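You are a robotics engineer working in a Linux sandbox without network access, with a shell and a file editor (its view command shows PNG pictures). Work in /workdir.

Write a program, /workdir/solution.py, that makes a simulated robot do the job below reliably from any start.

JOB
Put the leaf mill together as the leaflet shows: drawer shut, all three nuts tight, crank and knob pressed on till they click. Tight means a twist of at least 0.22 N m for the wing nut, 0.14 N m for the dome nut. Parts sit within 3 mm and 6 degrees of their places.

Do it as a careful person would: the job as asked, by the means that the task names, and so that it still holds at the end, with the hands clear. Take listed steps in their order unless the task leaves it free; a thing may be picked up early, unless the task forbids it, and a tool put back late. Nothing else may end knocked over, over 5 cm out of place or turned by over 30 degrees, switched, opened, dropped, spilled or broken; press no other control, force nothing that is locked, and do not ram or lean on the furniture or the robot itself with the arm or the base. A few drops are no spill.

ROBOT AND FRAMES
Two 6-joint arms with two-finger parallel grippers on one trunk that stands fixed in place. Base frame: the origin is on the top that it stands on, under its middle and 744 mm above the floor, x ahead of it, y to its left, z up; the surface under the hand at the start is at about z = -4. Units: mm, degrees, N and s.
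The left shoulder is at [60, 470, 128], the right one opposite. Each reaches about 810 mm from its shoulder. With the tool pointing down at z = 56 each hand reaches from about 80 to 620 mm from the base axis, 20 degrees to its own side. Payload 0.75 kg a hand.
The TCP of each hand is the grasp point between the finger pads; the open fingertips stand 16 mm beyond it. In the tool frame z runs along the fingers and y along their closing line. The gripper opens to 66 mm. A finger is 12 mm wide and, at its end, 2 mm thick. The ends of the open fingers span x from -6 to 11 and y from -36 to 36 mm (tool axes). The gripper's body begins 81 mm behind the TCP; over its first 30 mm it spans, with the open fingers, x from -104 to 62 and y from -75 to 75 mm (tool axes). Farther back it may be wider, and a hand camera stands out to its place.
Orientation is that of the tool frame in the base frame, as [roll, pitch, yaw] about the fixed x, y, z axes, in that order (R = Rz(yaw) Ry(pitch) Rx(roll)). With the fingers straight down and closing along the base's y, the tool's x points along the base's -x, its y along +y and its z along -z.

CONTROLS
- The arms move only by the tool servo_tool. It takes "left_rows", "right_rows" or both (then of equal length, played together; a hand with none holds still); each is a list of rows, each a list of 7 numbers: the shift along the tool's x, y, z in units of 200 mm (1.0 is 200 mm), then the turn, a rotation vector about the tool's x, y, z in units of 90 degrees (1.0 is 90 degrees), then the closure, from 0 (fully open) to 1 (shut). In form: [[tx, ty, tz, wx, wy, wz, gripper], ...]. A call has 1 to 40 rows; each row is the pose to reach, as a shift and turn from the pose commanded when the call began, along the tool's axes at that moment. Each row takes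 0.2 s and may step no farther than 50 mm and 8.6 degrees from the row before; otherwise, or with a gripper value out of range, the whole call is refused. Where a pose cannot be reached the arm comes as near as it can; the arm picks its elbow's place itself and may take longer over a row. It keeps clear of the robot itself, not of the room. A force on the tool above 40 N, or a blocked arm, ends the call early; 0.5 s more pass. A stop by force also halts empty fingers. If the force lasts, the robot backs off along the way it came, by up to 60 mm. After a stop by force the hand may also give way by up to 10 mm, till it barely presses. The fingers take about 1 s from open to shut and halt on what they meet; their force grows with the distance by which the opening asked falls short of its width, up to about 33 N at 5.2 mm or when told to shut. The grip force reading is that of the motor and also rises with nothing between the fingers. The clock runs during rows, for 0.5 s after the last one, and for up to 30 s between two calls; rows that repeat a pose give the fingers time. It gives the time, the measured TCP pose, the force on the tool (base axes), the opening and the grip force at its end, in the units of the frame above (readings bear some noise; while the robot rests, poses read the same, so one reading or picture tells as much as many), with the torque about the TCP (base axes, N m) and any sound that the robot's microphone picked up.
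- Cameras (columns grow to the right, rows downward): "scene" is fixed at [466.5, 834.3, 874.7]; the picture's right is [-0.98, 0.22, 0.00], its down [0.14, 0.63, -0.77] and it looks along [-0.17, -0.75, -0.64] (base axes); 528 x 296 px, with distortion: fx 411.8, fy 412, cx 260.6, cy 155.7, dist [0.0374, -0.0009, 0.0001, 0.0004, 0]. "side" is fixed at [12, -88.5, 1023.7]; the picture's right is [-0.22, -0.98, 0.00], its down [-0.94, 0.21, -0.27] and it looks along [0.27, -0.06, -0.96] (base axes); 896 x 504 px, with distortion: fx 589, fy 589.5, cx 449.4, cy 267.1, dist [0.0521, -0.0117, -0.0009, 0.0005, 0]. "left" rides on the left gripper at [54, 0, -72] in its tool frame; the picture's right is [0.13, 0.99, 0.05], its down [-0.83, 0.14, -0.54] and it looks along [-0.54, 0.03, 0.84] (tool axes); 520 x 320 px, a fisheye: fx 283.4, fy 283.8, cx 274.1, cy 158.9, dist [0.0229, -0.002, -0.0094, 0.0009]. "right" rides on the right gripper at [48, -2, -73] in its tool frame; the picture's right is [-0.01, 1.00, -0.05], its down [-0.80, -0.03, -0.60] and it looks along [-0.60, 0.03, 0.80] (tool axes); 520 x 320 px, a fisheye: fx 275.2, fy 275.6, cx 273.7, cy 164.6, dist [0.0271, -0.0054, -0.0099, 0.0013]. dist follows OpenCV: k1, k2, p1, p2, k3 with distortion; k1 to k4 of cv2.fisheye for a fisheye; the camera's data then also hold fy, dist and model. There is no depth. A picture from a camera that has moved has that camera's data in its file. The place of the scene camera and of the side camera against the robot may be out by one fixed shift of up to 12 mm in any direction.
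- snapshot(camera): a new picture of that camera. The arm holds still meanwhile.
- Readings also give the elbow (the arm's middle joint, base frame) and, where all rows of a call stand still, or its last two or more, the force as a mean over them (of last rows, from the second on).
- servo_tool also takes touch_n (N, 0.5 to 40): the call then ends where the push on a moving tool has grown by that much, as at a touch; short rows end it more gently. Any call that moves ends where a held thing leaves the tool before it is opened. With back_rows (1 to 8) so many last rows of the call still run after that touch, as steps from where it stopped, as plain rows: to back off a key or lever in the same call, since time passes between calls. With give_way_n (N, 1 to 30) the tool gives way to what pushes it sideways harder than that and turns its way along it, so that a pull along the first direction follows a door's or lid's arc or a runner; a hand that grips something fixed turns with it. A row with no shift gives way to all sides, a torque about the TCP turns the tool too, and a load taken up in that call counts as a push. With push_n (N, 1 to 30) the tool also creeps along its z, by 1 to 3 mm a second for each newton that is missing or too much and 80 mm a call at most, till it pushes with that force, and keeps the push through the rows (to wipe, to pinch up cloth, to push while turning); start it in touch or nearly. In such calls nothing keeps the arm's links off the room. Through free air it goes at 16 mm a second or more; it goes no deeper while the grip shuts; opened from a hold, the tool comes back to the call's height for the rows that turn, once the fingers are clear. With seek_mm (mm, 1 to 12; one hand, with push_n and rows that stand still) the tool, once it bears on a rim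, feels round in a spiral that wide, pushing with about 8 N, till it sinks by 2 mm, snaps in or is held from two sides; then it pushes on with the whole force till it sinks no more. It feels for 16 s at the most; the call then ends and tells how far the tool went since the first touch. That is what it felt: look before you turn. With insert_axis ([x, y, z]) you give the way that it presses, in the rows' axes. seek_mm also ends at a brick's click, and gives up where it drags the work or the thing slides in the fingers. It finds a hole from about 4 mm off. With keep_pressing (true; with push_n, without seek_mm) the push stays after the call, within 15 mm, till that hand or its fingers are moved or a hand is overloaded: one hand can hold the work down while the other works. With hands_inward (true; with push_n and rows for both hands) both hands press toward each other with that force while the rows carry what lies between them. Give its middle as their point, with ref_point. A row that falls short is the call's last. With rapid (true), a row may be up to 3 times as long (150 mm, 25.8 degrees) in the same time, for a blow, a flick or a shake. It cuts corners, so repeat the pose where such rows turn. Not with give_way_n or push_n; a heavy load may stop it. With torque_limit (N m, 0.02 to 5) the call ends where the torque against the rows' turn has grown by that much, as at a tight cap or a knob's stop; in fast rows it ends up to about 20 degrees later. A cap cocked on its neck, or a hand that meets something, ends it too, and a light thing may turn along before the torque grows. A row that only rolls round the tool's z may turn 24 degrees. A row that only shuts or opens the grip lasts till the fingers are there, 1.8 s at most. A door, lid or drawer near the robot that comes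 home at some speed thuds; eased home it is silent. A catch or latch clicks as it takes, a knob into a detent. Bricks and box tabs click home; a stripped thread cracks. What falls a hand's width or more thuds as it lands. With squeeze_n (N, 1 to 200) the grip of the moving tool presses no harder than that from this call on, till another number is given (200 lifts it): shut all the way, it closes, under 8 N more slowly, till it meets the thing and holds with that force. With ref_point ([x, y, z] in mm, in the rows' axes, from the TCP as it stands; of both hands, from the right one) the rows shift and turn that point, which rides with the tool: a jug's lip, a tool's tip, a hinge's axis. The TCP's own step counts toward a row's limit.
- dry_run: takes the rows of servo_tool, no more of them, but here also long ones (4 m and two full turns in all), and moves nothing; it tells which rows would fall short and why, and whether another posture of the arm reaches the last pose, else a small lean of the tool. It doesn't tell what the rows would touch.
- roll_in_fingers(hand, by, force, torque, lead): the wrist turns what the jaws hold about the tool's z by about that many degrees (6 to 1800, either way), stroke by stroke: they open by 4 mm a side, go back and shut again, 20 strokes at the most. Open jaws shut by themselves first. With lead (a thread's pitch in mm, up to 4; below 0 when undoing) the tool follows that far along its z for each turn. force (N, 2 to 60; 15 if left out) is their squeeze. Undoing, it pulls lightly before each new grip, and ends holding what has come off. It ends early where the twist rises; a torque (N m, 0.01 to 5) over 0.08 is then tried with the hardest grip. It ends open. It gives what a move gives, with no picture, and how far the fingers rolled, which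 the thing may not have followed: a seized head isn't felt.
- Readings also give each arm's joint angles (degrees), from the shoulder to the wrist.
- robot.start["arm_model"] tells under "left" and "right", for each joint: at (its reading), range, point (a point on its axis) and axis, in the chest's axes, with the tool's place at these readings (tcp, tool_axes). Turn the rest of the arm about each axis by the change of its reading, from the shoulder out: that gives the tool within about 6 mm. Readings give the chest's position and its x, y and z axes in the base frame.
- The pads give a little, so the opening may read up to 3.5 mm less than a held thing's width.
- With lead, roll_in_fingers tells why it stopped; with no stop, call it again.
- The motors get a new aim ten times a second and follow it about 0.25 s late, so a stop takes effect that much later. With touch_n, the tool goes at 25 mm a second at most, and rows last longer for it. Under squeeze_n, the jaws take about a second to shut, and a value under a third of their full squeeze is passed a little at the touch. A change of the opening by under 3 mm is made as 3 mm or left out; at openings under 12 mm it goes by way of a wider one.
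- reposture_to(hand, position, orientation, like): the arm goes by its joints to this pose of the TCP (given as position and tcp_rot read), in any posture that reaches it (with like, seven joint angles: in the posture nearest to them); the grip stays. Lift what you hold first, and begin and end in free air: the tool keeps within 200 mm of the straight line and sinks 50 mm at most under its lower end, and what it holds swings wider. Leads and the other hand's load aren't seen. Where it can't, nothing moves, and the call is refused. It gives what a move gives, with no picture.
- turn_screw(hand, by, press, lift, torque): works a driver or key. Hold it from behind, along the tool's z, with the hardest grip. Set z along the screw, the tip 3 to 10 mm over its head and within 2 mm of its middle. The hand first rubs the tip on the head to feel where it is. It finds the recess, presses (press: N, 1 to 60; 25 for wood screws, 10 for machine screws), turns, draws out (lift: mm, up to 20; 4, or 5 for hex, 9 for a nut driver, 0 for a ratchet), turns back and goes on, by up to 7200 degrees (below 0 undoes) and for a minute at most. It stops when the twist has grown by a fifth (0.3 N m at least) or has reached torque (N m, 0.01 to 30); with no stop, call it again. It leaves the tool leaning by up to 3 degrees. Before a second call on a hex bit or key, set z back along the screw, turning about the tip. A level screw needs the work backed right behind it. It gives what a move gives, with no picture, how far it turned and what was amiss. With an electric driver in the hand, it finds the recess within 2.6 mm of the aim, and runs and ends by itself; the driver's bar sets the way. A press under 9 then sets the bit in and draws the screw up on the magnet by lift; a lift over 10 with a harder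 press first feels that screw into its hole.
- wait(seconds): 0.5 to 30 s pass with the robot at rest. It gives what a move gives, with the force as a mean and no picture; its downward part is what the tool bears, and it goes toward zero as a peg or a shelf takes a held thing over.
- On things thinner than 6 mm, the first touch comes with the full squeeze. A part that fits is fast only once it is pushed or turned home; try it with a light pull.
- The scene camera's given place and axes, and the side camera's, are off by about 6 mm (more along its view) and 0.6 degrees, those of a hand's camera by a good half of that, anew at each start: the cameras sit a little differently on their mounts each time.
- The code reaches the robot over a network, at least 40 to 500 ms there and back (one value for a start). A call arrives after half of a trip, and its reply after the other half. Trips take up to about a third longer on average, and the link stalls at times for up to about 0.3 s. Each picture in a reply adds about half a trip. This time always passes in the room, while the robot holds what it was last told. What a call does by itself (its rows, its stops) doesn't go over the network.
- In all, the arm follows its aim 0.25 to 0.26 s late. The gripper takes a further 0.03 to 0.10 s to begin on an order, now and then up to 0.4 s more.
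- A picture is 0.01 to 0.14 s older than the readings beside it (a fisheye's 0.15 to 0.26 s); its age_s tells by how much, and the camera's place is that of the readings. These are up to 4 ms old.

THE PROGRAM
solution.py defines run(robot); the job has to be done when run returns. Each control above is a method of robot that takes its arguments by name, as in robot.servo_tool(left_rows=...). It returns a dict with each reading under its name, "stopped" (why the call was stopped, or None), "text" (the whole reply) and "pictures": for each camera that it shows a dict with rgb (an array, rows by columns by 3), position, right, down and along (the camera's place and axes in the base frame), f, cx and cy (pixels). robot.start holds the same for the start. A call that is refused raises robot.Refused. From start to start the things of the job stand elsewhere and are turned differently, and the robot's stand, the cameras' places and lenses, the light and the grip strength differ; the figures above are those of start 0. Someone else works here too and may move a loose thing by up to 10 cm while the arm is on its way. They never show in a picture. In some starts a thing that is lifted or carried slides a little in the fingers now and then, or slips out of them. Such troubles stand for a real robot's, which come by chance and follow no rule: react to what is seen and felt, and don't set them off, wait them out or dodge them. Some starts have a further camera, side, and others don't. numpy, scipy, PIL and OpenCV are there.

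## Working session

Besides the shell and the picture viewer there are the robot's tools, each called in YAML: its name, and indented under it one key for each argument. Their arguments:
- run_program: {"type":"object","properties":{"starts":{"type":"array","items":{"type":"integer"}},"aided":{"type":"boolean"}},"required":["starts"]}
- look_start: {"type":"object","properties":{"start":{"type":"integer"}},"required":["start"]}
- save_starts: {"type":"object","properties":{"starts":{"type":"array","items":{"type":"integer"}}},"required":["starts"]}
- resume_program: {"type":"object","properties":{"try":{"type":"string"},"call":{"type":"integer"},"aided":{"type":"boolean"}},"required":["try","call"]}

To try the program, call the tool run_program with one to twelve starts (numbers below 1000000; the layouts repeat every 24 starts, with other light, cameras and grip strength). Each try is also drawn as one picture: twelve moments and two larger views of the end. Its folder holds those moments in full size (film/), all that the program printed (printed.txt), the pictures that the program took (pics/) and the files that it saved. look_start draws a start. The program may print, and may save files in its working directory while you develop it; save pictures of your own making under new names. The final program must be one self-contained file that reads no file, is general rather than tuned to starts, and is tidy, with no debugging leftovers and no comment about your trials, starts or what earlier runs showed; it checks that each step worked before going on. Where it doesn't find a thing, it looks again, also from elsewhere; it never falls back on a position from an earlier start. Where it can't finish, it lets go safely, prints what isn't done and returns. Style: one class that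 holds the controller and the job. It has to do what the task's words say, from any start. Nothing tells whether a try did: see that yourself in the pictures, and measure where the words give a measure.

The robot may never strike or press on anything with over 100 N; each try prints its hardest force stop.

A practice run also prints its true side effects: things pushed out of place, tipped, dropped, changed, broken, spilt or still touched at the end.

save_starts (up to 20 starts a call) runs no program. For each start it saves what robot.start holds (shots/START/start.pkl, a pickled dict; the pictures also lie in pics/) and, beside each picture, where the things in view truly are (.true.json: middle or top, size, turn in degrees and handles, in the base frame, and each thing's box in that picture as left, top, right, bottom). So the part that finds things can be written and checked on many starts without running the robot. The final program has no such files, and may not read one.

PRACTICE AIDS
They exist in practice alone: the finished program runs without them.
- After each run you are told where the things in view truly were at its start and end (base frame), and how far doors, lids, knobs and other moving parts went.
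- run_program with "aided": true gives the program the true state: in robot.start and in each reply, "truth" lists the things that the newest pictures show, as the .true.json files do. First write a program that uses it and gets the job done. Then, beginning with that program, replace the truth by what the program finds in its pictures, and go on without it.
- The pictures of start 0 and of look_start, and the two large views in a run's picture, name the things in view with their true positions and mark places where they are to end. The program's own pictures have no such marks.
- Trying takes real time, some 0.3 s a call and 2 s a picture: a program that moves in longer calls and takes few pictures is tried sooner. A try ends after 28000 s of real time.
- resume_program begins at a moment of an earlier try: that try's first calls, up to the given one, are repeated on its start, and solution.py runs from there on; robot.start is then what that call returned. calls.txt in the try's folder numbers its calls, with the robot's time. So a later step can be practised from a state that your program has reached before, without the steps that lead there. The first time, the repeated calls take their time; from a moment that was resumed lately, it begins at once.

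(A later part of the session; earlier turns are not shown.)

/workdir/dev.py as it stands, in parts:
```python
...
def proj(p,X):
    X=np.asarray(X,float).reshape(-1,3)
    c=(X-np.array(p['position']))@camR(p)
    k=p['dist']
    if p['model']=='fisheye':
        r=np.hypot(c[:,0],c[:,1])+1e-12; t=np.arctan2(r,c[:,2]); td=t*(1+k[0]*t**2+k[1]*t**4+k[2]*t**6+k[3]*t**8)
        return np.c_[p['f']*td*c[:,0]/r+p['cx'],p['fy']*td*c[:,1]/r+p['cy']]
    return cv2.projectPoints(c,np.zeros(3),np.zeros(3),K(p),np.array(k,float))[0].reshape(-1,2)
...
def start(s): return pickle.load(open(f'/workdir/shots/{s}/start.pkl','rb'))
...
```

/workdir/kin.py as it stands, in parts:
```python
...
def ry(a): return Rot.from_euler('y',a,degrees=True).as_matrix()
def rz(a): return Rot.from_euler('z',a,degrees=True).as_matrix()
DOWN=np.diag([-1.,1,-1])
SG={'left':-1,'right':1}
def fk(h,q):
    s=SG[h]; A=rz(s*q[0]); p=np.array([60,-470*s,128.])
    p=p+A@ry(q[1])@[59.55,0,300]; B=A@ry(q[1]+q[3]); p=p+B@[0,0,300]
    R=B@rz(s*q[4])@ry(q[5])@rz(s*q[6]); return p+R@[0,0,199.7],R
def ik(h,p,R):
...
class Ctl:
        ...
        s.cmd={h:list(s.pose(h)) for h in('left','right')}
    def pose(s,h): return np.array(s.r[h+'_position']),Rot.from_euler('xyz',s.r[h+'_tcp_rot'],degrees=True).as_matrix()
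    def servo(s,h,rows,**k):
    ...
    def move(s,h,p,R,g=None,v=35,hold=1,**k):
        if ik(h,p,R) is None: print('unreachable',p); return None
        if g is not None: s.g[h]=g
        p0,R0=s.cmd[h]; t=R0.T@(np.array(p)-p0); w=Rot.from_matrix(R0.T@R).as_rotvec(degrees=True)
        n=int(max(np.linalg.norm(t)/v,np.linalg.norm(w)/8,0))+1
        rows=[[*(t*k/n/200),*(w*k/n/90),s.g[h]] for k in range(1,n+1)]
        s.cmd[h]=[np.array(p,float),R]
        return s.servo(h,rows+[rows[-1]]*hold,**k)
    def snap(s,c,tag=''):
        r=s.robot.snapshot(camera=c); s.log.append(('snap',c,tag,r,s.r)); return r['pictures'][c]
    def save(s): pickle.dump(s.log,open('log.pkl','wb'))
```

View /workdir/tmp/a.png

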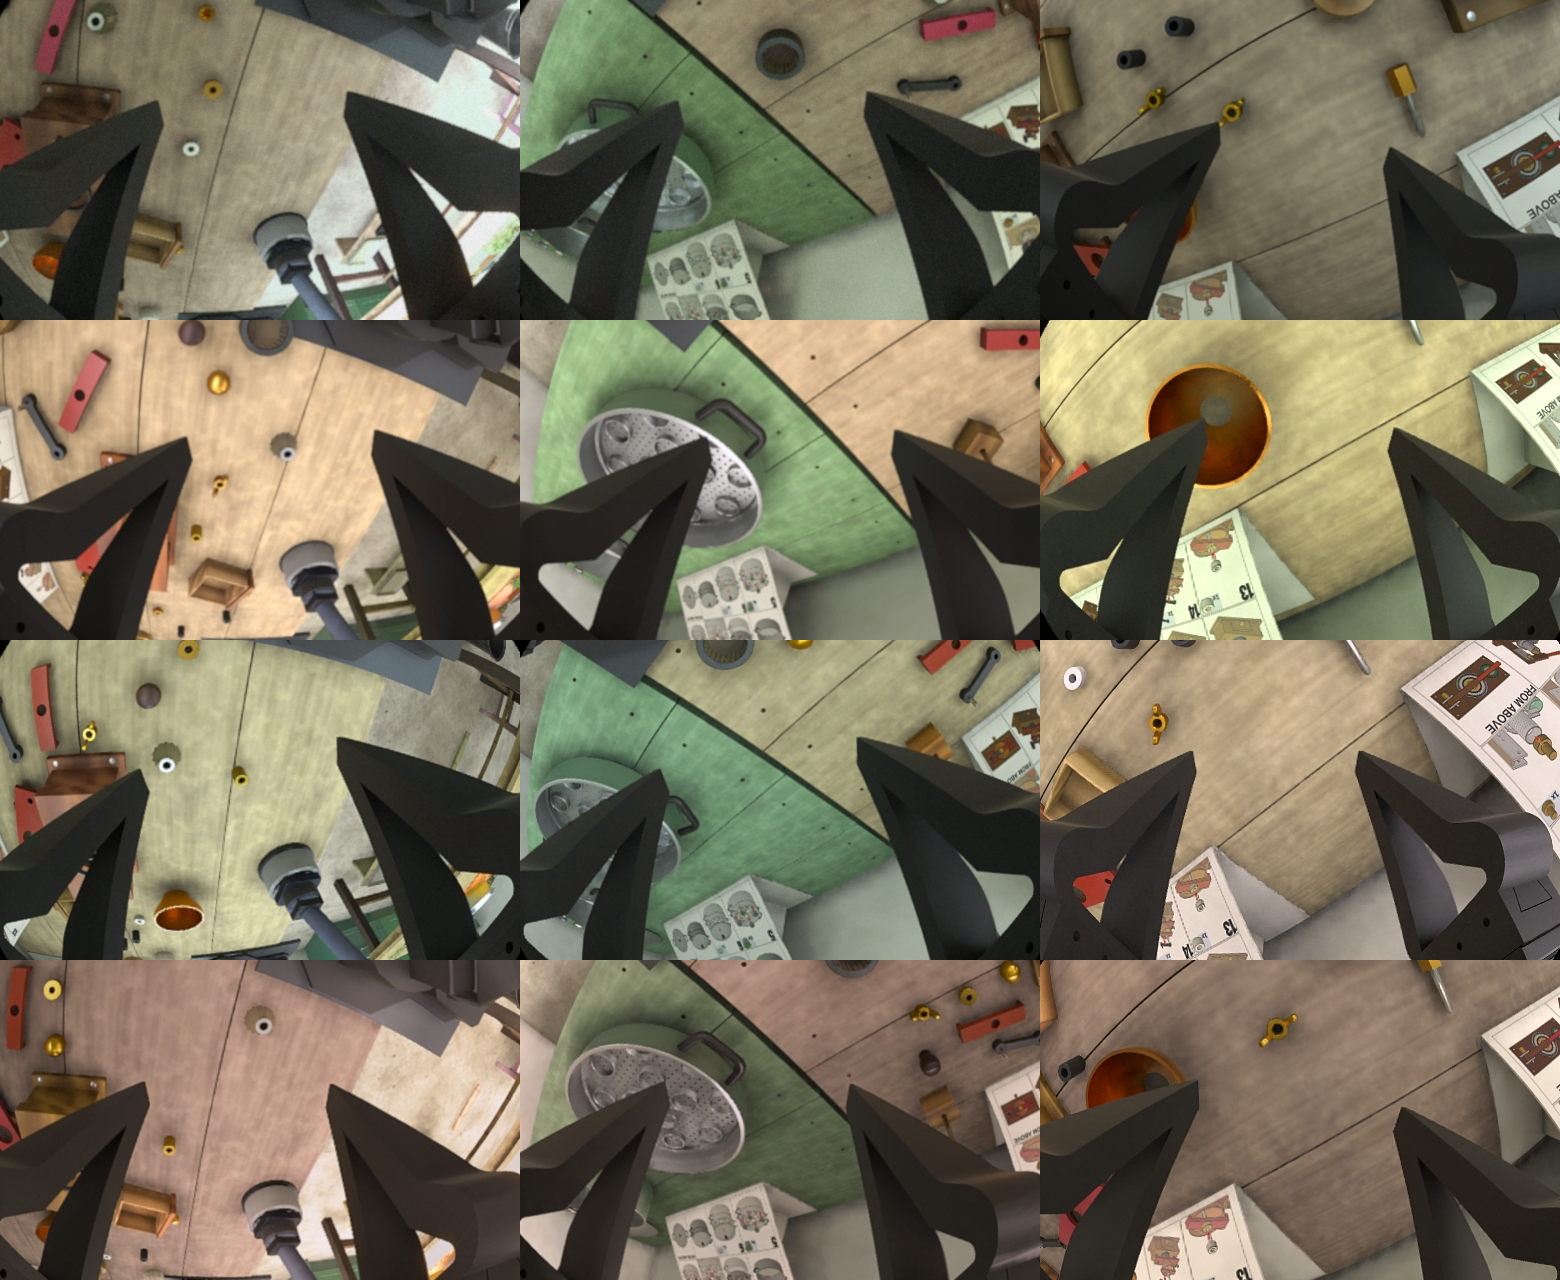

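```bash
cd /workdir && cat > ba.py <<'EOF'
from dev import *
from kin import fk,SG
import sys,time
from scipy.optimize import least_squares
from scipy.sparse import lil_matrix
run=sys.argv[1]
L=[x for x in pickle.load(open(run+'/log.pkl','rb')) if x[0]=='snap']
T=L[0][3]['truth']; Z=[t for t in T if t['name']=='powder drawer'][0]['foot_top_z'][0]
pics=[x[3]['pictures'][x[1]] for x in L]; hands=[x[1] for x in L]
masks={}
for h in set(hands):
    g=np.array([cv2.cvtColor(p['rgb'],cv2.COLOR_RGB2GRAY) for p,hh in zip(pics,hands) if hh==h])
    m=(np.percentile(g,70,axis=0)>85).astype(np.uint8); masks[h]=cv2.erode(m,np.ones((9,9)))
RES=1.25; X0,Y0=-20,-760; NX,NY=470,960
gx,gy=np.meshgrid(X0+RES*np.arange(NX),Y0+RES*np.arange(NY)); G=np.c_[gx.ravel(),gy.ravel(),np.full(gx.size,Z)]
def withpose(p,x):
    q=dict(p);R=Rot.from_rotvec(x[3:],degrees=True).as_matrix()
    q['position']=p['position']+x[:3]
    for k in('right','down','along'):q[k]=R@p[k]
    return q
def ortho(p,h):
    uv=proj(p,G).astype(np.float32).reshape(NY,NX,2)
    g=np.log(cv2.cvtColor(p['rgb'],cv2.COLOR_RGB2GRAY).astype(np.float32)+10)
    o=cv2.remap(cv2.GaussianBlur(g,(0,0),.6),uv,None,cv2.INTER_LINEAR); m=cv2.remap(masks[h],uv,None,cv2.INTER_NEAREST).astype(np.float32)
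    m*=np.hypot(gx-p['position'][0],gy-p['position'][1])<1.3*(p['position'][2]-Z)
    b=lambda a,s:cv2.GaussianBlur(a*m,(0,0),s)/(cv2.GaussianBlur(m,(0,0),s)+1e-6)
    d=b(o,1)-b(o,5); d=d/np.sqrt(b(d*d,4)+1e-5)
    return d*m,m
def match(O,rad,step=24,w=14):
    M=[]
    E=[cv2.erode(m,np.ones((2*w+1,2*w+1)))[::step,::step]>0 for o,m in O]
    rng=np.random.default_rng(0)
    for i in range(len(O)):
        for j in range(i):
            c=np.argwhere(E[i]&E[j])*step
            if len(c)<12: continue
            for y,x in rng.permutation(c)[:25]:
                if min(x,y)<w+rad or x+w+rad>=NX or y+w+rad>=NY: continue
                r=cv2.matchTemplate(O[j][0][y-w-rad:y+w+rad+1,x-w-rad:x+w+rad+1],O[i][0][y-w:y+w+1,x-w:x+w+1],cv2.TM_CCOEFF_NORMED)
                _,v,_,(a,b)=cv2.minMaxLoc(r)
                if v<.6 or min(a,b)==0 or max(a,b)==2*rad: continue
                cx=2*v-r[b,a-1]-r[b,a+1];cy=2*v-r[b-1,a]-r[b+1,a]
                if min(cx,cy)<.03: continue
                M.append((i,j,X0+RES*x,Y0+RES*y,X0+RES*(x+a-rad+(r[b,a+1]-r[b,a-1])/2/cx),Y0+RES*(y+b-rad+(r[b+1,a]-r[b-1,a])/2/cy)))
    return np.array(M)
N=len(pics); x=np.zeros((N,6)); C=np.array([p['position'] for p in pics])
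for rad,scs in((22,(10,6,4,2,2,1)),(8,(2,1,1,.5)),(3,(.5,.4,.3))):
    Q=[withpose(p,v) for p,v in zip(pics,x)]
    M=match([ortho(q,h) for q,h in zip(Q,hands)],rad); I=M[:,:2].astype(int)
    D=[Rot.from_rotvec(x[I[:,k],3:],degrees=True).inv().apply(np.c_[M[:,2+2*k:4+2*k],np.full(len(M),Z)]-C[I[:,k]]-x[I[:,k],:3]) for k in(0,1)]
    def hit(x,k):
        d=np.einsum('nij,nj->ni',Rot.from_rotvec(x[:,3:],degrees=True).as_matrix()[I[:,k]],D[k]);o=(C+x[:,:3])[I[:,k]]
        return (o+d*((Z-o[:,2])/d[:,2])[:,None])[:,:2]
    from scipy.sparse import coo_matrix
    def res(xa,xb): return (hit(xa,0)-hit(xb,1))*(600/(C[I[:,0],2]+xa[I[:,0],2]+C[I[:,1],2]+xb[I[:,1],2]-2*Z))[:,None]
    for sc in np.repeat(scs,3):
        r=res(x,x); w=1/(1+(r**2).sum(1)/sc**2/4)
        rows=[];cols=[];vals=[]
        for k in(0,1):
            for a in range(6):
                y=x.copy();y[:,a]+=1e-3; d=((res(y,x) if k==0 else res(x,y))-r)/1e-3*w[:,None]
                rows.append(np.arange(d.size));cols.append(np.repeat(I[:,k]*6+a,2));vals.append(d.ravel())
        J=coo_matrix((np.concatenate(vals),(np.concatenate(rows),np.concatenate(cols))),shape=(r.size,6*N)).tocsr()
        pr=np.tile([.03]*3+[.1]*3,N)**2
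        x-=np.linalg.solve((J.T@J).toarray()+np.diag(pr),J.T@(r*w[:,None]).ravel()+pr*x.ravel()).reshape(N,6)
    e=np.linalg.norm(r,axis=1);print(rad,len(M),np.percentile(e,[25,50,75,90]))
cnt=np.bincount(I[e<1].ravel(),minlength=N)
Q=[withpose(p,v) for p,v in zip(pics,x)]
pickle.dump(dict(x=x,cnt=cnt,Z=Z,T=T,hands=hands,Q=Q,read=[l[4] for l in L],cam0=[{k:v for k,v in p.items() if k!='rgb'} for p in pics],masks=masks),open(run+'/ba.pkl','wb'))
np.set_printoptions(precision=1,suppress=True,linewidth=200)
if len(sys.argv)>2:
  for i in range(0,N,3):
    h=hands[i];r=L[i][4];p=np.array(r[h+'_position']);R=Rot.from_rotvec(x[i,3:],degrees=True)
    print(h[0],cnt[i],np.array(r[h+'_joint angles']),'dTCP',C[i]+x[i,:3]+R.apply(p-C[i])-p,'rot',x[i,3:])
EOF
time python3 ba.py runs/005_start0 v
```

```text
22 14436 [0.34101507 0.61067194 1.20950766 5.82206707]
8 16162 [0.26289286 0.4719341  0.89117678 2.17420596]
3 14908 [0.24104267 0.43462142 0.76930924 1.35420417]
r 158 [ 61.5  49.6   0.   26.3   0.7 118.8  38.4] dTCP [-1.7 -2.4 -5. ] rot [-0.5 -0.3 -0.9]
r 244 [ 38.4 -22.6   0.  110.3   5.  102.6 -73.2] dTCP [-4.3 -5.3 -2.7] rot [-0.5  0.7 -1.1]
r 268 [ 68.  -16.4   0.  112.6   0.8  83.4 -36.7] dTCP [-6.1 -7.2 -3.9] rot [-0.1  0.4 -1.1]
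r 416 [ 11.9 -39.8   0.  117.8   7.7  99.6   5.4] dTCP [ 8.1  0.  -5.3] rot [ 0.2  0.4 -1. ]
r 224 [ 28.1  13.    0.   74.5   5.2  98.4 -65.3] dTCP [-6.9  1.  -3.6] rot [-0.1  0.7 -1.1]
r 244 [69.8  2.7  0.  95.  -2.7 95.7 41.4] dTCP [ 1.9 -3.5 -6. ] rot [-0.3 -0.5 -1. ]
r 231 [ 49.    7.    0.   87.4  13.4  90.5 -26. ] dTCP [-5.7 -1.4 -3.1] rot [-0.5  0.7 -0.9]
r 154 [18.2 -3.3  0.  92.7 -8.8 90.8 58.4] dTCP [10.2 -1.2 -5.5] rot [-0.2 -0.2 -1.2]
r 164 [ 26.4   7.3   0.   75.7 -12.6  95.5 -10.8] dTCP [ 1.7  7.  -7.1] rot [-0.1 -0.2 -1.3]
r 290 [ 75.   25.7   0.   57.1   2.6 101.7   9.7] dTCP [-5.6 -4.7 -3.8] rot [-0.3  0.2 -1.1]
r 157 [56.2  8.3  0.  92.5  0.8 81.5 97.2] dTCP [ 6.7 -6.6 -4.6] rot [-0.7  0.  -1.2]
r 310 [ 55.8  43.1   0.   31.7   5.9 108.5  82.9] dTCP [ 2.1 -4.7 -5.3] rot [-0.7  0.  -1.1]
r 281 [44.5 24.1  0.  58.  -9.6 97.2 70.8] dTCP [ 4.3 -2.  -4. ] rot [-0.  -0.3 -1.2]
r 424 [ 20.2  -2.2   0.   89.2  -9.6 102.2 -12.7] dTCP [ 2.9  3.8 -7. ] rot [ 0.  -0.3 -1.1]
r 272 [ 20.1 -15.9   0.   99.5  -0.8 109.7  33.4] dTCP [ 8.9 -1.2 -7.3] rot [-0.5 -0.1 -1. ]
r 270 [ 40.5 -14.5   0.  109.7   7.8 101.2 -72.6] dTCP [-5.4 -5.7 -1.6] rot [-0.7  0.5 -1. ]
r 83 [ 55.3   6.5   0.   97.5 -14.8  79.9  43.4] dTCP [ 1.8 -1.  -4.4] rot [ 0.4 -0.6 -0.9]
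l 263 [ 36.    6.7   0.   79.4  -7.4 107.2  69.9] dTCP [-13.3  -4.6   7.3] rot [-1.   4.9 -0.1]
l 469 [ 76.1  21.2   0.   56.4   4.6 101.   -4.1] dTCP [3.9 4.1 5.1] rot [ 1.7  3.8 -1.1]
l 234 [55.5 23.8  0.  71.7 -3.2 70.4 62.4] dTCP [-6.4  7.3  1.4] rot [1.  3.5 0.2]
l 526 [ 64.2   5.9   0.   88.  -15.1  85.2   0.4] dTCP [-5.7  4.6  2.6] rot [1.5 4.5 0.8]
l 422 [ 37.   10.6   0.   70.8   2.  106.2  -5.4] dTCP [-8.9  1.   6.5] rot [-1.5  4.5 -0.8]
l 375 [45.   1.5  0.  98.7 -6.5 82.1 11.6] dTCP [-11.2   1.1   5.3] rot [-0.4  4.6  0.6]
l 534 [69.6  5.2  0.  79.3  2.9 97.6  3.4] dTCP [-2.2  2.6  5.5] rot [ 1.2  4.1 -0.6]
l 293 [ 66.6 -11.9   0.  118.7 -16.3  60.2  45.9] dTCP [-8.   6.3 -0.6] rot [2.  3.3 1.6]
l 338 [ 58.4  49.7   0.   21.8 -11.2 106.7  88. ] dTCP [-6.   6.8  2. ] rot [ 1.4  4.2 -0.9]
l 335 [ 56.6  34.3   0.   47.8  -5.6  96.9 -53.3] dTCP [-1.2  5.6  4.1] rot [ 0.5  4.8 -0.5]
real	0m33.599s
user	0m41.510s
sys	0m1.883s
```

```bash
cd /workdir && for s in 1 2 3; do python3 ba.py runs/005_start$s | tail -1; done
cat > fitm.py <<'EOF'
from dev import *
from kin import *
np.set_printoptions(precision=2,suppress=True,linewidth=200)
def chain(h,q):
    s=SG[h]; A=rz(s*q[0]); p0=np.array([60,-470*s,128.])
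    p1=p0+A@ry(q[1])@[59.55,0,300]; B=A@ry(q[1]+q[3]); p2=p1+B@[0,0,300]
    C=B@rz(s*q[4]);R=C@ry(q[5])@rz(s*q[6])
    return [(p0,s*A[:,2]),(p0,A[:,1]),(p1,A[:,1]),(p2,s*B[:,2]),(p2,C[:,1]),(p2,s*R[:,2])],p2+R[:,2]*199.7,R,(A,A@ry(q[1]),B,C)
def cols(h,q,c,dirn):
    J,p,R,F=chain(h,q)
    rot=lambda o,a:np.r_[np.cross(a,c-o)*np.pi/180,a]
    tr=lambda a:np.r_[a,0,0,0]
    m=[(.8,(J[1][0]+J[2][0]*2)/3,2),(.8,(J[2][0]+J[3][0])/2,3),(.8,J[3][0]+R@[-12,0,80],6)]
    tau=[sum(np.cross(cm-o,[0,0,-9.8e-3*mm])@a for mm,cm,k in m if i<k) for i,(o,a) in enumerate(J)]
    return dict(off=[rot(*j) for j in J],cam=[tr(a) for a in R.T]+[rot(c,a) for a in R.T],
      gauge=[tr([1,0,0]),tr([0,1,0]),np.r_[(c-[300,-100,0])/100,0,0,0],tr([0,0,1])],
      grav=[rot(*j)*t for j,t in zip(J,tau)],back=[rot(*j)*d for j,d in zip(J,dirn)],
      gsign=[rot(*j)*np.tanh(t/.03) for j,t in zip(J[3:],tau[3:])],
      base=[rot(J[0][0],np.array(a)) for a in([1.,0,0],[0,1.,0])],
      link=[tr(F[1][:,2]),tr(F[2][:,2])],twist=[rot(J[1][0],F[0][:,0]),rot(J[2][0],F[1][:,0]),rot(J[2][0],F[1][:,2]),rot(J[2][0],F[2][:,0]),rot(J[3][0],F[3][:,0]),rot(J[3][0],np.cross(F[3][:,1],R[:,2]))],
      gain=[rot(*j)*np.radians(v) for j,v in zip(J,np.delete(q,2))])
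if __name__=='__main__':
 for s in range(4):
  B=pickle.load(open(f'runs/005_start{s}/ba.pkl','rb'))
  for h in('right','left'):
    idx=[i for i,hh in enumerate(B['hands']) if hh==h and B['cnt'][i]>80 and i]
    Cs=[cols(h,B['read'][i][h+'_joint angles'],B['cam0'][i]['position'],np.delete(np.sign(np.subtract(B['read'][i][h+'_joint angles'],B['read'][i-1][h+'_joint angles'])),2)) for i in idx]
    Ws=[]
    for i in idx:
        H=B['cam0'][i]['position'][2]*np.pi/180;W=np.diag([1,1,1,4,4,5.]);W[0,4]=-H;W[1,3]=H;Ws.append(W)
    y=np.concatenate([W@B['x'][i] for W,i in zip(Ws,idx)])
    print(s,h,len(idx))
    for ex in([],['grav'],['back'],['gsign'],['base','link','twist'],['gain'],['grav','back','gsign']):
        ks=['off','cam','gauge']+ex
        A=np.vstack([W@np.array(sum((c[k] for k in ks),[])).T for W,c in zip(Ws,Cs)])
        b=np.linalg.solve(A.T@A+.05*np.eye(A.shape[1]),A.T@y);r=(y-A@b).reshape(-1,6)
        print('  ',ex,r.std(0)/[1,1,1,4,4,5])
    print('     ',b[:6],b[6:12],b[12:16],'\n     ',b[16:22],b[22:28],b[28:])
EOF
python3 fitm.py
```

```text
3 15192 [0.18258446 0.3294024  0.66984056 1.51589051]
3 15539 [0.17891881 0.3177566  0.57613161 1.18591461]
3 16779 [0.17963889 0.31811589 0.57115123 1.1971452 ]
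0 right 49
   [] [0.23 0.25 0.53 0.12 0.12 0.06]
   ['grav'] [0.22 0.26 0.52 0.13 0.11 0.06]
   ['back'] [0.23 0.26 0.53 0.12 0.12 0.06]
   ['gsign'] [0.23 0.26 0.52 0.12 0.12 0.06]
   ['base', 'link', 'twist'] [0.24 0.27 0.49 0.12 0.11 0.05]
   ['gain'] [0.23 0.26 0.52 0.13 0.11 0.06]
   ['grav', 'back', 'gsign'] [0.21 0.26 0.52 0.13 0.11 0.06]
      [ 1.25 -0.11  0.03  0.06  0.46  3.16] [-4.12  5.11  0.94 -0.12 -0.33 -0.79] [  6.78 -11.64  -0.84  -1.57] 
      [ 0.    0.01  0.03 -0.25 -0.37 -0.06] [0.01 0.   0.   0.   0.01 0.01] [0.   0.02 0.  ]
0 left 30
   [] [0.3  0.3  0.47 0.07 0.1  0.07]
   ['grav'] [0.32 0.29 0.45 0.06 0.09 0.07]
   ['back'] [0.3  0.29 0.46 0.07 0.1  0.07]
   ['gsign'] [0.31 0.29 0.47 0.07 0.1  0.07]
   ['base', 'link', 'twist'] [0.2  0.25 0.43 0.07 0.09 0.06]
   ['gain'] [0.33 0.24 0.47 0.06 0.09 0.07]
   ['grav', 'back', 'gsign'] [0.31 0.28 0.45 0.06 0.09 0.07]
      [-2.33  0.31 -0.64  3.44  2.96 -2.35] [ 3.08  2.32 -6.96  0.08 -0.4   0.21] [-4.41 -7.93 -0.81  1.22] 
      [ 0.   -0.    0.15 -0.43 -0.7  -0.05] [-0.01 -0.01  0.   -0.01  0.    0.  ] [ 0.04  0.03 -0.01]
1 right 49
   [] [0.19 0.2  0.35 0.11 0.09 0.04]
   ['grav'] [0.19 0.2  0.35 0.11 0.09 0.04]
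   ['back'] [0.19 0.2  0.35 0.11 0.09 0.04]
   ['gsign'] [0.19 0.2  0.35 0.11 0.09 0.04]
   ['base', 'link', 'twist'] [0.18 0.18 0.32 0.1  0.09 0.04]
   ['gain'] [0.19 0.2  0.36 0.11 0.09 0.04]
   ['grav', 'back', 'gsign'] [0.19 0.19 0.35 0.11 0.09 0.04]
      [ 0.38 -0.14  0.43  0.76  1.14  0.4 ] [ 1.67 -0.86 -0.39 -0.19  0.09  1.52] [ 4.73 -2.83 -0.81  0.49] 
      [ 0.    0.01  0.01 -0.17 -0.3  -0.04] [ 0.01  0.01  0.02 -0.01  0.    0.  ] [0.   0.01 0.04]
1 left 30
   [] [0.56 0.43 0.6  0.13 0.12 0.08]
   ['grav'] [0.59 0.41 0.58 0.1  0.12 0.08]
   ['back'] [0.56 0.41 0.57 0.13 0.12 0.08]
   ['gsign'] [0.58 0.41 0.61 0.12 0.11 0.08]
   ['base', 'link', 'twist'] [0.36 0.5  0.58 0.09 0.12 0.06]
   ['gain'] [0.58 0.38 0.56 0.1  0.11 0.07]
   ['grav', 'back', 'gsign'] [0.57 0.39 0.55 0.09 0.12 0.07]
      [-1.05  0.1   0.57  1.4   3.7   1.46] [-2.05 -1.51  0.24 -0.02 -0.19  0.02] [ 1.16  0.67 -0.52 -1.32] 
      [ 0.    0.01 -0.26 -0.47 -0.96 -0.24] [-0.01 -0.01  0.03 -0.01  0.02  0.  ] [0.02 0.05 0.04]
2 right 49
   [] [0.19 0.22 0.44 0.06 0.15 0.03]
   ['grav'] [0.2  0.22 0.41 0.06 0.14 0.03]
   ['back'] [0.19 0.23 0.43 0.06 0.15 0.03]
   ['gsign'] [0.19 0.25 0.43 0.06 0.15 0.03]
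   ['base', 'link', 'twist'] [0.18 0.19 0.36 0.06 0.15 0.03]
   ['gain'] [0.2  0.25 0.42 0.06 0.14 0.03]
   ['grav', 'back', 'gsign'] [0.19 0.21 0.41 0.06 0.14 0.03]
      [ 0.32 -0.17  0.86  2.51  0.74  1.47] [ 3.86  2.66  0.35  0.02 -0.02 -0.08] [12.19 -5.27 -0.66 -1.57] 
      [ 0.   -0.01 -0.17 -0.5  -0.39 -0.11] [-0.   -0.01 -0.   -0.   -0.01  0.  ] [-0.    0.01 -0.03]
2 left 30
   [] [0.28 0.18 0.5  0.12 0.11 0.05]
   ['grav'] [0.29 0.2  0.52 0.1  0.09 0.05]
   ['back'] [0.28 0.2  0.48 0.11 0.11 0.05]
   ['gsign'] [0.29 0.22 0.52 0.1  0.1  0.05]
   ['base', 'link', 'twist'] [0.21 0.13 0.47 0.09 0.1  0.05]
   ['gain'] [0.28 0.24 0.49 0.1  0.09 0.05]
   ['grav', 'back', 'gsign'] [0.26 0.21 0.5  0.08 0.1  0.05]
      [-1.02  0.3  -0.32 -0.25  0.54 -1.44] [ 2.16  0.35 -5.68  0.19 -0.04  1.15] [-8.84 -3.14 -0.31 -0.81] 
      [ 0.    0.   -0.01 -0.22 -0.87 -0.2 ] [-0.   -0.02  0.02 -0.01  0.01 -0.  ] [-0.02  0.02 -0.01]
3 right 49
   [] [0.36 0.47 0.75 0.18 0.1  0.06]
   ['grav'] [0.39 0.44 0.72 0.18 0.09 0.06]
   ['back'] [0.4  0.44 0.68 0.17 0.09 0.06]
   ['gsign'] [0.36 0.46 0.75 0.18 0.1  0.06]
   ['base', 'link', 'twist'] [0.19 0.21 0.38 0.07 0.08 0.04]
   ['gain'] [0.4  0.37 0.69 0.18 0.09 0.06]
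   ['grav', 'back', 'gsign'] [0.4  0.42 0.66 0.17 0.09 0.06]
      [ 0.72 -0.   -0.03 -0.83  0.54  1.3 ] [ 6.03  1.42 -2.94  0.45  0.49  1.17] [ 7.98  0.19 -0.43  1.15] 
      [ 0.    0.02  0.08 -0.2   0.22  0.05] [-0.    0.07  0.06  0.    0.02  0.01] [ 0.01 -0.03 -0.05]
3 left 30
   [] [0.44 0.44 0.6  0.16 0.08 0.07]
   ['grav'] [0.45 0.4  0.58 0.13 0.08 0.07]
   ['back'] [0.4  0.41 0.59 0.15 0.08 0.07]
   ['gsign'] [0.45 0.41 0.62 0.15 0.08 0.07]
   ['base', 'link', 'twist'] [0.15 0.18 0.31 0.08 0.07 0.04]
   ['gain'] [0.46 0.41 0.59 0.15 0.08 0.07]
   ['grav', 'back', 'gsign'] [0.39 0.41 0.55 0.12 0.08 0.07]
      [-0.76 -0.15  0.71  1.22 -1.38  0.62] [-2.89 -0.71  1.11  0.23  0.34  0.22] [-6.69  1.05  0.17 -2.38] 
      [ 0.    0.   -0.31 -0.36 -1.37 -0.3 ] [-0.   -0.04  0.02 -0.02 -0.   -0.01] [0.01 0.08 0.07]
```

```bash
cd /workdir
python3 -c "
from dev import *
from kin import *
np.set_printoptions(precision=2,suppress=True,linewidth=200)
for s in range(4):
  L=pickle.load(open(f'runs/005_start{s}/log.pkl','rb'));S=start(s)
  P=lambda r,h:(np.array(r[h+'_position']),Rot.from_euler('xyz',r[h+'_tcp_rot'],degrees=True).as_matrix())
  for h in SG:
    p,R=P(S,h);E=[];D=[];M=[]
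    for x in L:
        if x[1]!=h: continue
        if x[0]=='snap':
            a,B=P(x[4],h);M.append(B.T@(x[3]['pictures'][h]['position']-a));continue
        f=lambda row:(p+R@row[:3]*200,R@Rot.from_rotvec(np.array(row[3:6])*90,degrees=True).as_matrix())
        q=ik(h,*f(x[2][-1]));q0=ik(h,*f(x[2][-5])) if len(x[2])>4 else None
        p,R=f(x[2][-1]);qr=ik(h,*P(x[4],h))
        if q0 is not None and qr is not None:E.append(qr-q);D.append(q-q0)
    E=np.delete(E,2,1);D=np.delete(D,2,1)
    print(s,h,'mount',np.mean(M,0),np.std(M,0))
    print('  +',np.array([E[D[:,j]>.3,j].mean() for j in range(6)]),np.array([E[D[:,j]>.3,j].std() for j in range(6)]))
    print('  -',np.array([E[D[:,j]<-.3,j].mean() for j in range(6)]),np.array([E[D[:,j]<-.3,j].std() for j in range(6)]))
"
cat > solution.py <<'EOF'
import sys; sys.path.insert(0,'/workdir')
from kin import *
def run(robot):
    sys.stdout=open('log.txt','w')
    c=Ctl(robot);h='right'
    c.move('left',[300,400,280],DOWN)
    c.move(h,[330,-130,200],rz(30)@DOWN,hold=3)
    q0=ik(h,*c.cmd[h]);out=[]
    def go(d,hold=0):
        c.move(h,*fk(h,q0+np.array(d)*[1,1,0,1,1,1,1]),hold=hold);out.append((d,ik(h,*c.pose(h))-q0,c.r[h+'_ft_force'],c.r['time_s']))
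    for d in [0,0,0,.2,.4,.6,.8,1,1.2,1.4,1.6,1.6,1.6,1.4,1.2,1,.8,.6,.4,.2,0,-.2,-.4,-.45,-.5,-.55,-.55,-.55]: go(d)
    go(-.55,20);go(-.55,20)
    go(1.5);go(1.5);go(0);go(0)
    pickle.dump(out,open('out.pkl','wb'))
    for g in (0,.15,.3,.45,.6,.75,.9,1):
        c.move(h,[200,-250,130],DOWN,g,hold=5);c.snap(h)
    c.move(h,[300,-400,280],DOWN)
    for g in (0,.15,.3,.45,.6,.75,.9,1):
        c.move('left',[150,250,130],DOWN,g,hold=5);c.snap('left')
    c.save();sys.stdout.flush()
EOF
```

```text
0 left mount [ 55.42   0.45 -71.41] [0.16 0.2  0.15]
  + [-0.08 -0.62 -0.11 -0.   -0.31 -0.34] [0.17 0.19 0.24 0.33 0.2  0.27]
  - [-0.12  0.33  0.66  0.32  0.07 -0.03] [0.25 0.4  0.32 0.28 0.25 0.3 ]
0 right mount [ 47.75  -2.06 -73.71] [0.14 0.14 0.2 ]
  + [ 0.24 -0.08 -0.12 -0.89 -0.04  0.05] [0.27 0.43 0.28 0.22 0.44 0.33]
  - [ 0.34  0.42  0.33 -0.37  0.19  0.36] [0.31 0.49 0.65 0.25 0.25 0.33]
1 left mount [ 53.91  -2.7  -70.14] [0.15 0.15 0.17]
  + [ 0.08  0.15 -0.3  -0.6  -0.03 -0.09] [0.16 0.19 0.19 0.2  0.19 0.19]
  - [ 0.21  1.08  0.42 -0.38  0.22  0.26] [0.14 0.32 0.28 0.14 0.23 0.18]
1 right mount [ 45.26   8.98 -70.67] [0.15 0.14 0.15]
  + [-0.02 -0.13 -0.22 -0.18  0.02 -0.2 ] [0.28 0.37 0.24 0.23 0.41 0.28]
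  - [-0.02  0.53  0.13  0.2   0.23  0.1 ] [0.15 0.41 0.65 0.31 0.23 0.21]
2 left mount [ 55.24  -0.63 -73.71] [0.14 0.19 0.13]
  + [ 0.14  0.16 -0.2  -0.82  0.05  0.02] [0.21 0.37 0.42 0.18 0.34 0.24]
  - [ 0.32  0.77  0.22 -0.47  0.24  0.41] [0.27 0.42 0.45 0.2  0.24 0.18]
2 right mount [ 43.56   7.29 -69.19] [0.13 0.13 0.17]
  + [ 0.21  0.08 -0.29 -0.83 -0.01  0.04] [0.17 0.51 0.31 0.26 0.57 0.27]
  - [ 0.38  0.6   0.09 -0.41  0.26  0.52] [0.26 0.5  0.91 0.25 0.26 0.28]
3 left mount [ 49.37  -2.45 -68.03] [0.14 0.15 0.15]
  + [ 0.16  0.09 -0.23 -0.81 -0.12  0.04] [0.18 0.39 0.34 0.19 0.37 0.29]
  - [ 0.36  0.98  0.37 -0.51  0.22  0.4 ] [0.27 0.46 0.51 0.2  0.24 0.23]
3 right mount [ 50.6    9.31 -69.33] [0.15 0.17 0.14]
  + [ 0.19  0.04 -0.38 -0.42  0.05 -0.03] [0.25 0.46 0.48 0.2  0.56 0.36]
  - [0.01 0.8  0.06 0.04 0.33 0.28] [0.3  0.51 0.82 0.24 0.3  0.34]
```

run_program:
  starts: [0,1]
  aided: true

```text
start 0: the program ran to its end; ended at 92 s after 69 calls; force stops 0; side effects: none; picture: runs/006_start0/film.png
truly, at the start (base frame, mm): powder drawer middle [238.0, 19.0, 18.0], turned -107.0 degrees; foot bearing middle [217.0, -342.0, 8.0], turned -85.0 degrees; spindle middle [562.0, -411.0, 71.0], turned -37.0 degrees; cone burr middle [330.0, -315.0, 9.0], turned -87.0 degrees; ring burr middle [299.0, -501.0, 10.0], turned -97.0 degrees; spacer middle [309.0, 192.0, 10.0], turned -84.0 degrees; spacer middle [304.0, 134.0, 10.0], turned -126.0 degrees; clamp plate middle [472.0, -94.0, 12.0], turned 67.0 degrees; copper hopper middle [429.0, 93.0, 24.0], turned -77.0 degrees; bearing bar middle [383.0, -300.0, 4.0], turned -106.0 degrees; flanged bush middle [188.0, -257.0, 3.0], turned -118.0 degrees; nylon collar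 middle [197.0, -169.0, 2.0], turned -99.0 degrees; wing nut middle [349.0, 131.0, 6.0], turned -80.0 degrees; wing nut middle [399.0, 193.0, 6.0], turned -73.0 degrees; crank middle [453.0, -365.0, 12.0], turned -118.0 degrees; dome nut middle [281.0, -381.0, 6.0], turned -93.0 degrees
truly, at the end (base frame, mm): powder drawer middle [238.0, 19.0, 18.0], turned -107.0 degrees; foot bearing middle [217.0, -342.0, 8.0], turned -85.0 degrees; spindle middle [562.0, -411.0, 71.0], turned -37.0 degrees; cone burr middle [330.0, -315.0, 9.0], turned -87.0 degrees; ring burr middle [299.0, -501.0, 10.0], turned -97.0 degrees; spacer middle [309.0, 192.0, 10.0], turned -84.0 degrees; spacer middle [304.0, 134.0, 10.0], turned -126.0 degrees; clamp plate middle [472.0, -94.0, 12.0], turned 67.0 degrees; copper hopper middle [429.0, 93.0, 24.0], turned -77.0 degrees; bearing bar middle [383.0, -300.0, 4.0], turned -106.0 degrees; flanged bush middle [188.0, -257.0, 3.0], turned -118.0 degrees; nylon collar middle [197.0, -169.0, 2.0], turned -99.0 degrees; wing nut middle [349.0, 131.0, 6.0], turned -80.0 degrees; wing nut middle [399.0, 193.0, 6.0], turned -73.0 degrees; crank middle [453.0, -365.0, 12.0], turned -118.0 degrees; dome nut middle [281.0, -381.0, 6.0], turned -93.0 degrees

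start 1: the program ran to its end; ended at 84 s after 69 calls; force stops 0; side effects: none; picture: runs/006_start1/film.png
truly, at the start (base frame, mm): powder drawer middle [151.0, 63.0, 21.0], turned -111.0 degrees; foot bearing middle [215.0, -62.0, 10.0], turned -82.0 degrees; spindle middle [488.0, -363.0, 75.0], turned 43.0 degrees; cone burr middle [121.0, -228.0, 11.0], turned -126.0 degrees; ring burr middle [186.0, -364.0, 12.0], turned -53.0 degrees; spacer middle [123.0, 204.0, 12.0], turned -63.0 degrees; spacer middle [223.0, 296.0, 12.0], turned -64.0 degrees; clamp plate middle [400.0, -21.0, 16.0], turned 90.0 degrees; copper hopper middle [412.0, 207.0, 27.0], turned -103.0 degrees; bearing bar middle [380.0, -259.0, 6.0], turned -116.0 degrees; flanged bush middle [278.0, 206.0, 6.0], turned -118.0 degrees; nylon collar middle [265.0, -196.0, 5.0], turned -103.0 degrees; wing nut middle [193.0, -159.0, 9.0], turned 69.0 degrees; wing nut middle [425.0, 107.0, 9.0], turned -99.0 degrees; crank middle [441.0, -206.0, 14.0], turned -59.0 degrees; dome nut middle [221.0, -294.0, 9.0], turned -104.0 degrees
truly, at the end (base frame, mm): powder drawer middle [151.0, 63.0, 21.0], turned -111.0 degrees; foot bearing middle [215.0, -62.0, 10.0], turned -82.0 degrees; spindle middle [488.0, -363.0, 75.0], turned 43.0 degrees; cone burr middle [121.0, -228.0, 11.0], turned -126.0 degrees; ring burr middle [186.0, -364.0, 12.0], turned -53.0 degrees; spacer middle [123.0, 204.0, 12.0], turned -63.0 degrees; spacer middle [223.0, 296.0, 12.0], turned -64.0 degrees; clamp plate middle [400.0, -21.0, 16.0], turned 90.0 degrees; copper hopper middle [412.0, 207.0, 27.0], turned -103.0 degrees; bearing bar middle [380.0, -259.0, 6.0], turned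 -116.0 degrees; flanged bush middle [278.0, 206.0, 6.0], turned -118.0 degrees; nylon collar middle [265.0, -196.0, 5.0], turned -103.0 degrees; wing nut middle [193.0, -159.0, 9.0], turned 69.0 degrees; wing nut middle [425.0, 107.0, 9.0], turned -99.0 degrees; crank middle [441.0, -206.0, 14.0], turned -59.0 degrees; dome nut middle [221.0, -294.0, 9.0], turned -104.0 degrees
```

```bash
cd /workdir && python3 -c "
import pickle,numpy as np
np.set_printoptions(precision=2,suppress=True,linewidth=200)
for a,b in zip(*[pickle.load(open(f'runs/006_start{s}/out.pkl','rb')) for s in(0,1)]): print(a[0],np.delete(a[1],2),np.delete(b[1],2),b[2],b[3])
"; tail -17 runs/006_start0/log.txt | head -8
```

```text
0 [ 0.43 -0.    0.37 -0.7   0.02  0.44] [-0.02 -0.22  0.36 -0.11  0.12 -0.02] [-1.0, -1.9, -0.3] 4.6
0 [ 0.43 -0.    0.37 -0.7   0.02  0.44] [-0.02 -0.22  0.36 -0.11  0.12 -0.02] [-0.7, -0.3, -1.2] 5.5
0 [ 0.43 -0.    0.37 -0.7   0.02  0.44] [-0.02 -0.22  0.36 -0.11  0.12 -0.02] [-1.0, -1.3, 0.0] 6.4
0.2 [ 0.44  0.13  0.41 -0.68  0.17  0.45] [ 0.04 -0.12  0.33  0.15  0.16  0.03] [-0.7, -1.7, -1.2] 7.2
0.4 [ 0.65  0.14  0.47 -0.59  0.06  0.75] [0.3  0.29 0.33 0.19 0.38 0.29] [-1.4, -1.5, -1.3] 8.1
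0.6 [ 0.61  0.48  0.46 -0.29  0.47  0.7 ] [0.43 0.42 0.31 0.52 0.58 0.42] [-0.5, -1.3, -0.6] 9.0
0.8 [ 0.79  0.68  0.68 -0.05  0.61  0.88] [0.73 0.48 0.54 0.55 0.59 0.73] [0.1, 0.8, 1.2] 9.9
1 [ 1.31  0.81  1.06 -0.04  0.86  1.39] [1.04 0.73 0.54 0.61 0.97 1.13] [-0.1, 0.1, 1.4] 10.7
1.2 [1.28 1.12 1.17 0.37 1.14 1.45] [1.08 0.93 0.79 1.11 1.18 1.16] [0.0, 0.1, 0.4] 11.6
1.4 [1.45 1.42 1.32 0.66 1.33 1.6 ] [1.41 1.19 0.85 1.07 1.52 1.39] [-1.6, -0.3, 0.7] 12.5
1.6 [1.63 1.46 1.49 0.69 1.43 1.77] [1.45 1.38 1.34 1.53 1.63 1.51] [-1.3, -1.4, -0.1] 13.3
1.6 [1.69 1.52 1.54 0.65 1.46 1.93] [1.45 1.45 1.25 1.57 1.75 1.51] [-0.8, -0.9, -0.1] 14.2
1.6 [1.69 1.52 1.54 0.65 1.46 1.93] [1.45 1.45 1.26 1.57 1.73 1.51] [-1.6, -1.0, 0.3] 15.1
1.4 [1.64 1.55 1.55 0.74 1.38 1.88] [1.45 1.43 1.28 1.34 1.71 1.51] [-0.6, -0.6, -0.2] 15.9
1.2 [1.67 1.5  1.65 0.49 0.99 1.81] [1.44 1.44 1.09 1.04 1.7  1.49] [-1.1, -2.3, -0.9] 16.8
1 [1.35 1.55 1.33 0.41 1.18 1.3 ] [1.23 1.43 1.09 0.99 1.4  1.19] [-1.5, 0.4, -1.2] 17.7
0.8 [1.08 1.52 1.18 0.37 1.05 1.04] [0.9  1.42 1.1  0.96 1.09 0.96] [-0.2, -0.3, -1.0] 18.6
0.6 [ 1.06  1.53  0.79 -0.02  1.04  0.92] [0.67 1.38 1.02 0.83 0.94 0.74] [0.3, -0.2, -0.8] 19.4
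0.4 [ 0.8   1.57  0.76 -0.22  0.57  0.68] [0.5  1.43 0.78 0.63 0.67 0.57] [0.7, 0.4, -0.4] 20.3
0.2 [ 0.61  1.5   0.62 -0.43  0.53  0.49] [0.25 1.44 0.44 0.47 0.62 0.33] [1.3, 1.1, -1.6] 21.2
0 [ 0.23  1.18  0.54 -0.43  0.17  0.02] [0.18 1.15 0.21 0.19 0.18 0.27] [0.9, 0.9, -1.0] 22.1
-0.2 [ 0.09  1.14  0.11 -0.88  0.06 -0.2 ] [-0.05  0.93  0.09  0.09  0.02 -0.05] [0.5, -0.5, -1.1] 23.0
-0.4 [-0.14  0.8   0.01 -0.99 -0.32 -0.42] [-0.1   0.83 -0.17 -0.6   0.01 -0.09] [0.2, 0.8, -1.2] 23.9
-0.45 [-0.12  0.78 -0.04 -1.03 -0.35 -0.4 ] [-0.21  0.85 -0.63 -0.62  0.12 -0.2 ] [0.9, -0.7, -1.4] 24.9
-0.5 [-0.18  0.76 -0.21 -1.01 -0.38 -0.46] [-0.25  0.8  -0.61 -0.56  0.02 -0.34] [-0.2, 0.4, -1.0] 25.8
-0.55 [-0.18  0.77 -0.27 -1.32 -0.31 -0.15] [-0.34  0.89 -0.72 -0.65  0.08 -0.43] [1.2, 1.1, -1.1] 26.7
-0.55 [-0.19  0.78 -0.29 -1.32 -0.3  -0.16] [-0.34  0.89 -0.72 -0.65  0.08 -0.43] [0.8, 0.2, -1.3] 27.6
-0.55 [-0.19  0.78 -0.29 -1.32 -0.3  -0.16] [-0.34  0.89 -0.72 -0.65  0.08 -0.43] [0.4, 0.9, -1.1] 28.5
-0.55 [-0.19  0.78 -0.29 -1.32 -0.3  -0.16] [-0.34  0.89 -0.72 -0.65  0.08 -0.43] [0.4, 0.6, -1.5] 33.4
-0.55 [-0.19  0.78 -0.29 -1.32 -0.3  -0.16] [-0.34  0.89 -0.72 -0.65  0.08 -0.43] [0.4, 0.0, -0.8] 38.3
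1.5 [1.56 1.29 1.36 0.53 1.36 1.71] [1.4  1.27 0.79 1.42 1.57 1.28] [0.2, -0.5, 0.4] 39.4
1.5 [1.55 1.31 1.42 0.57 1.38 1.69] [1.42 1.3  0.77 1.46 1.65 1.29] [-0.5, 0.7, 1.5] 40.2
0 [ 0.28  1.22  0.58 -0.51  0.14  0.48] [-0.01  1.24  0.26  0.11  0.39  0.08] [0.8, 0.0, -1.9] 41.1
0 [ 0.28  1.22  0.54 -0.55  0.08  0.48] [-0.03  1.22  0.28  0.07  0.3   0.06] [-0.3, 1.1, -0.7] 42.0
50.3 [2.1] r None [201.6, -252.7, 128.7] [-179.0, 0.2, -180.0] [0.6, 2.1, 0.2] 66.0 0.0 []
52.9 [1.6] r None [201.2, -252.9, 129.2] [-179.3, 0.5, 179.9] [0.4, 0.9, 1.7] 56.0 0.1 []
55.5 [1.7] r None [201.1, -252.6, 129.2] [-179.4, 0.5, 179.7] [1.6, 1.2, 0.3] 46.0 0.1 []
58.0 [1.6] r None [201.2, -252.8, 128.6] [-179.3, 0.5, 179.8] [1.6, 2.2, 0.2] 36.0 0.0 []
60.6 [1.8] r None [201.3, -252.5, 128.5] [-179.4, 0.5, 179.8] [1.4, 0.8, -0.2] 26.0 0.2 []
63.2 [1.7] r None [201.2, -252.7, 128.1] [-179.4, 0.5, 179.7] [0.9, 2.0, 0.9] 17.0 0.0 []
65.8 [1.7] r None [201.2, -252.8, 128.1] [-179.4, 0.5, 180.0] [0.4, 0.4, -0.5] 6.0 0.0 []
68.3 [1.7] r None [201.0, -252.6, 128.1] [-179.4, 0.5, 179.8] [-0.2, 1.4, -0.1] 0.0 25.5 []
```

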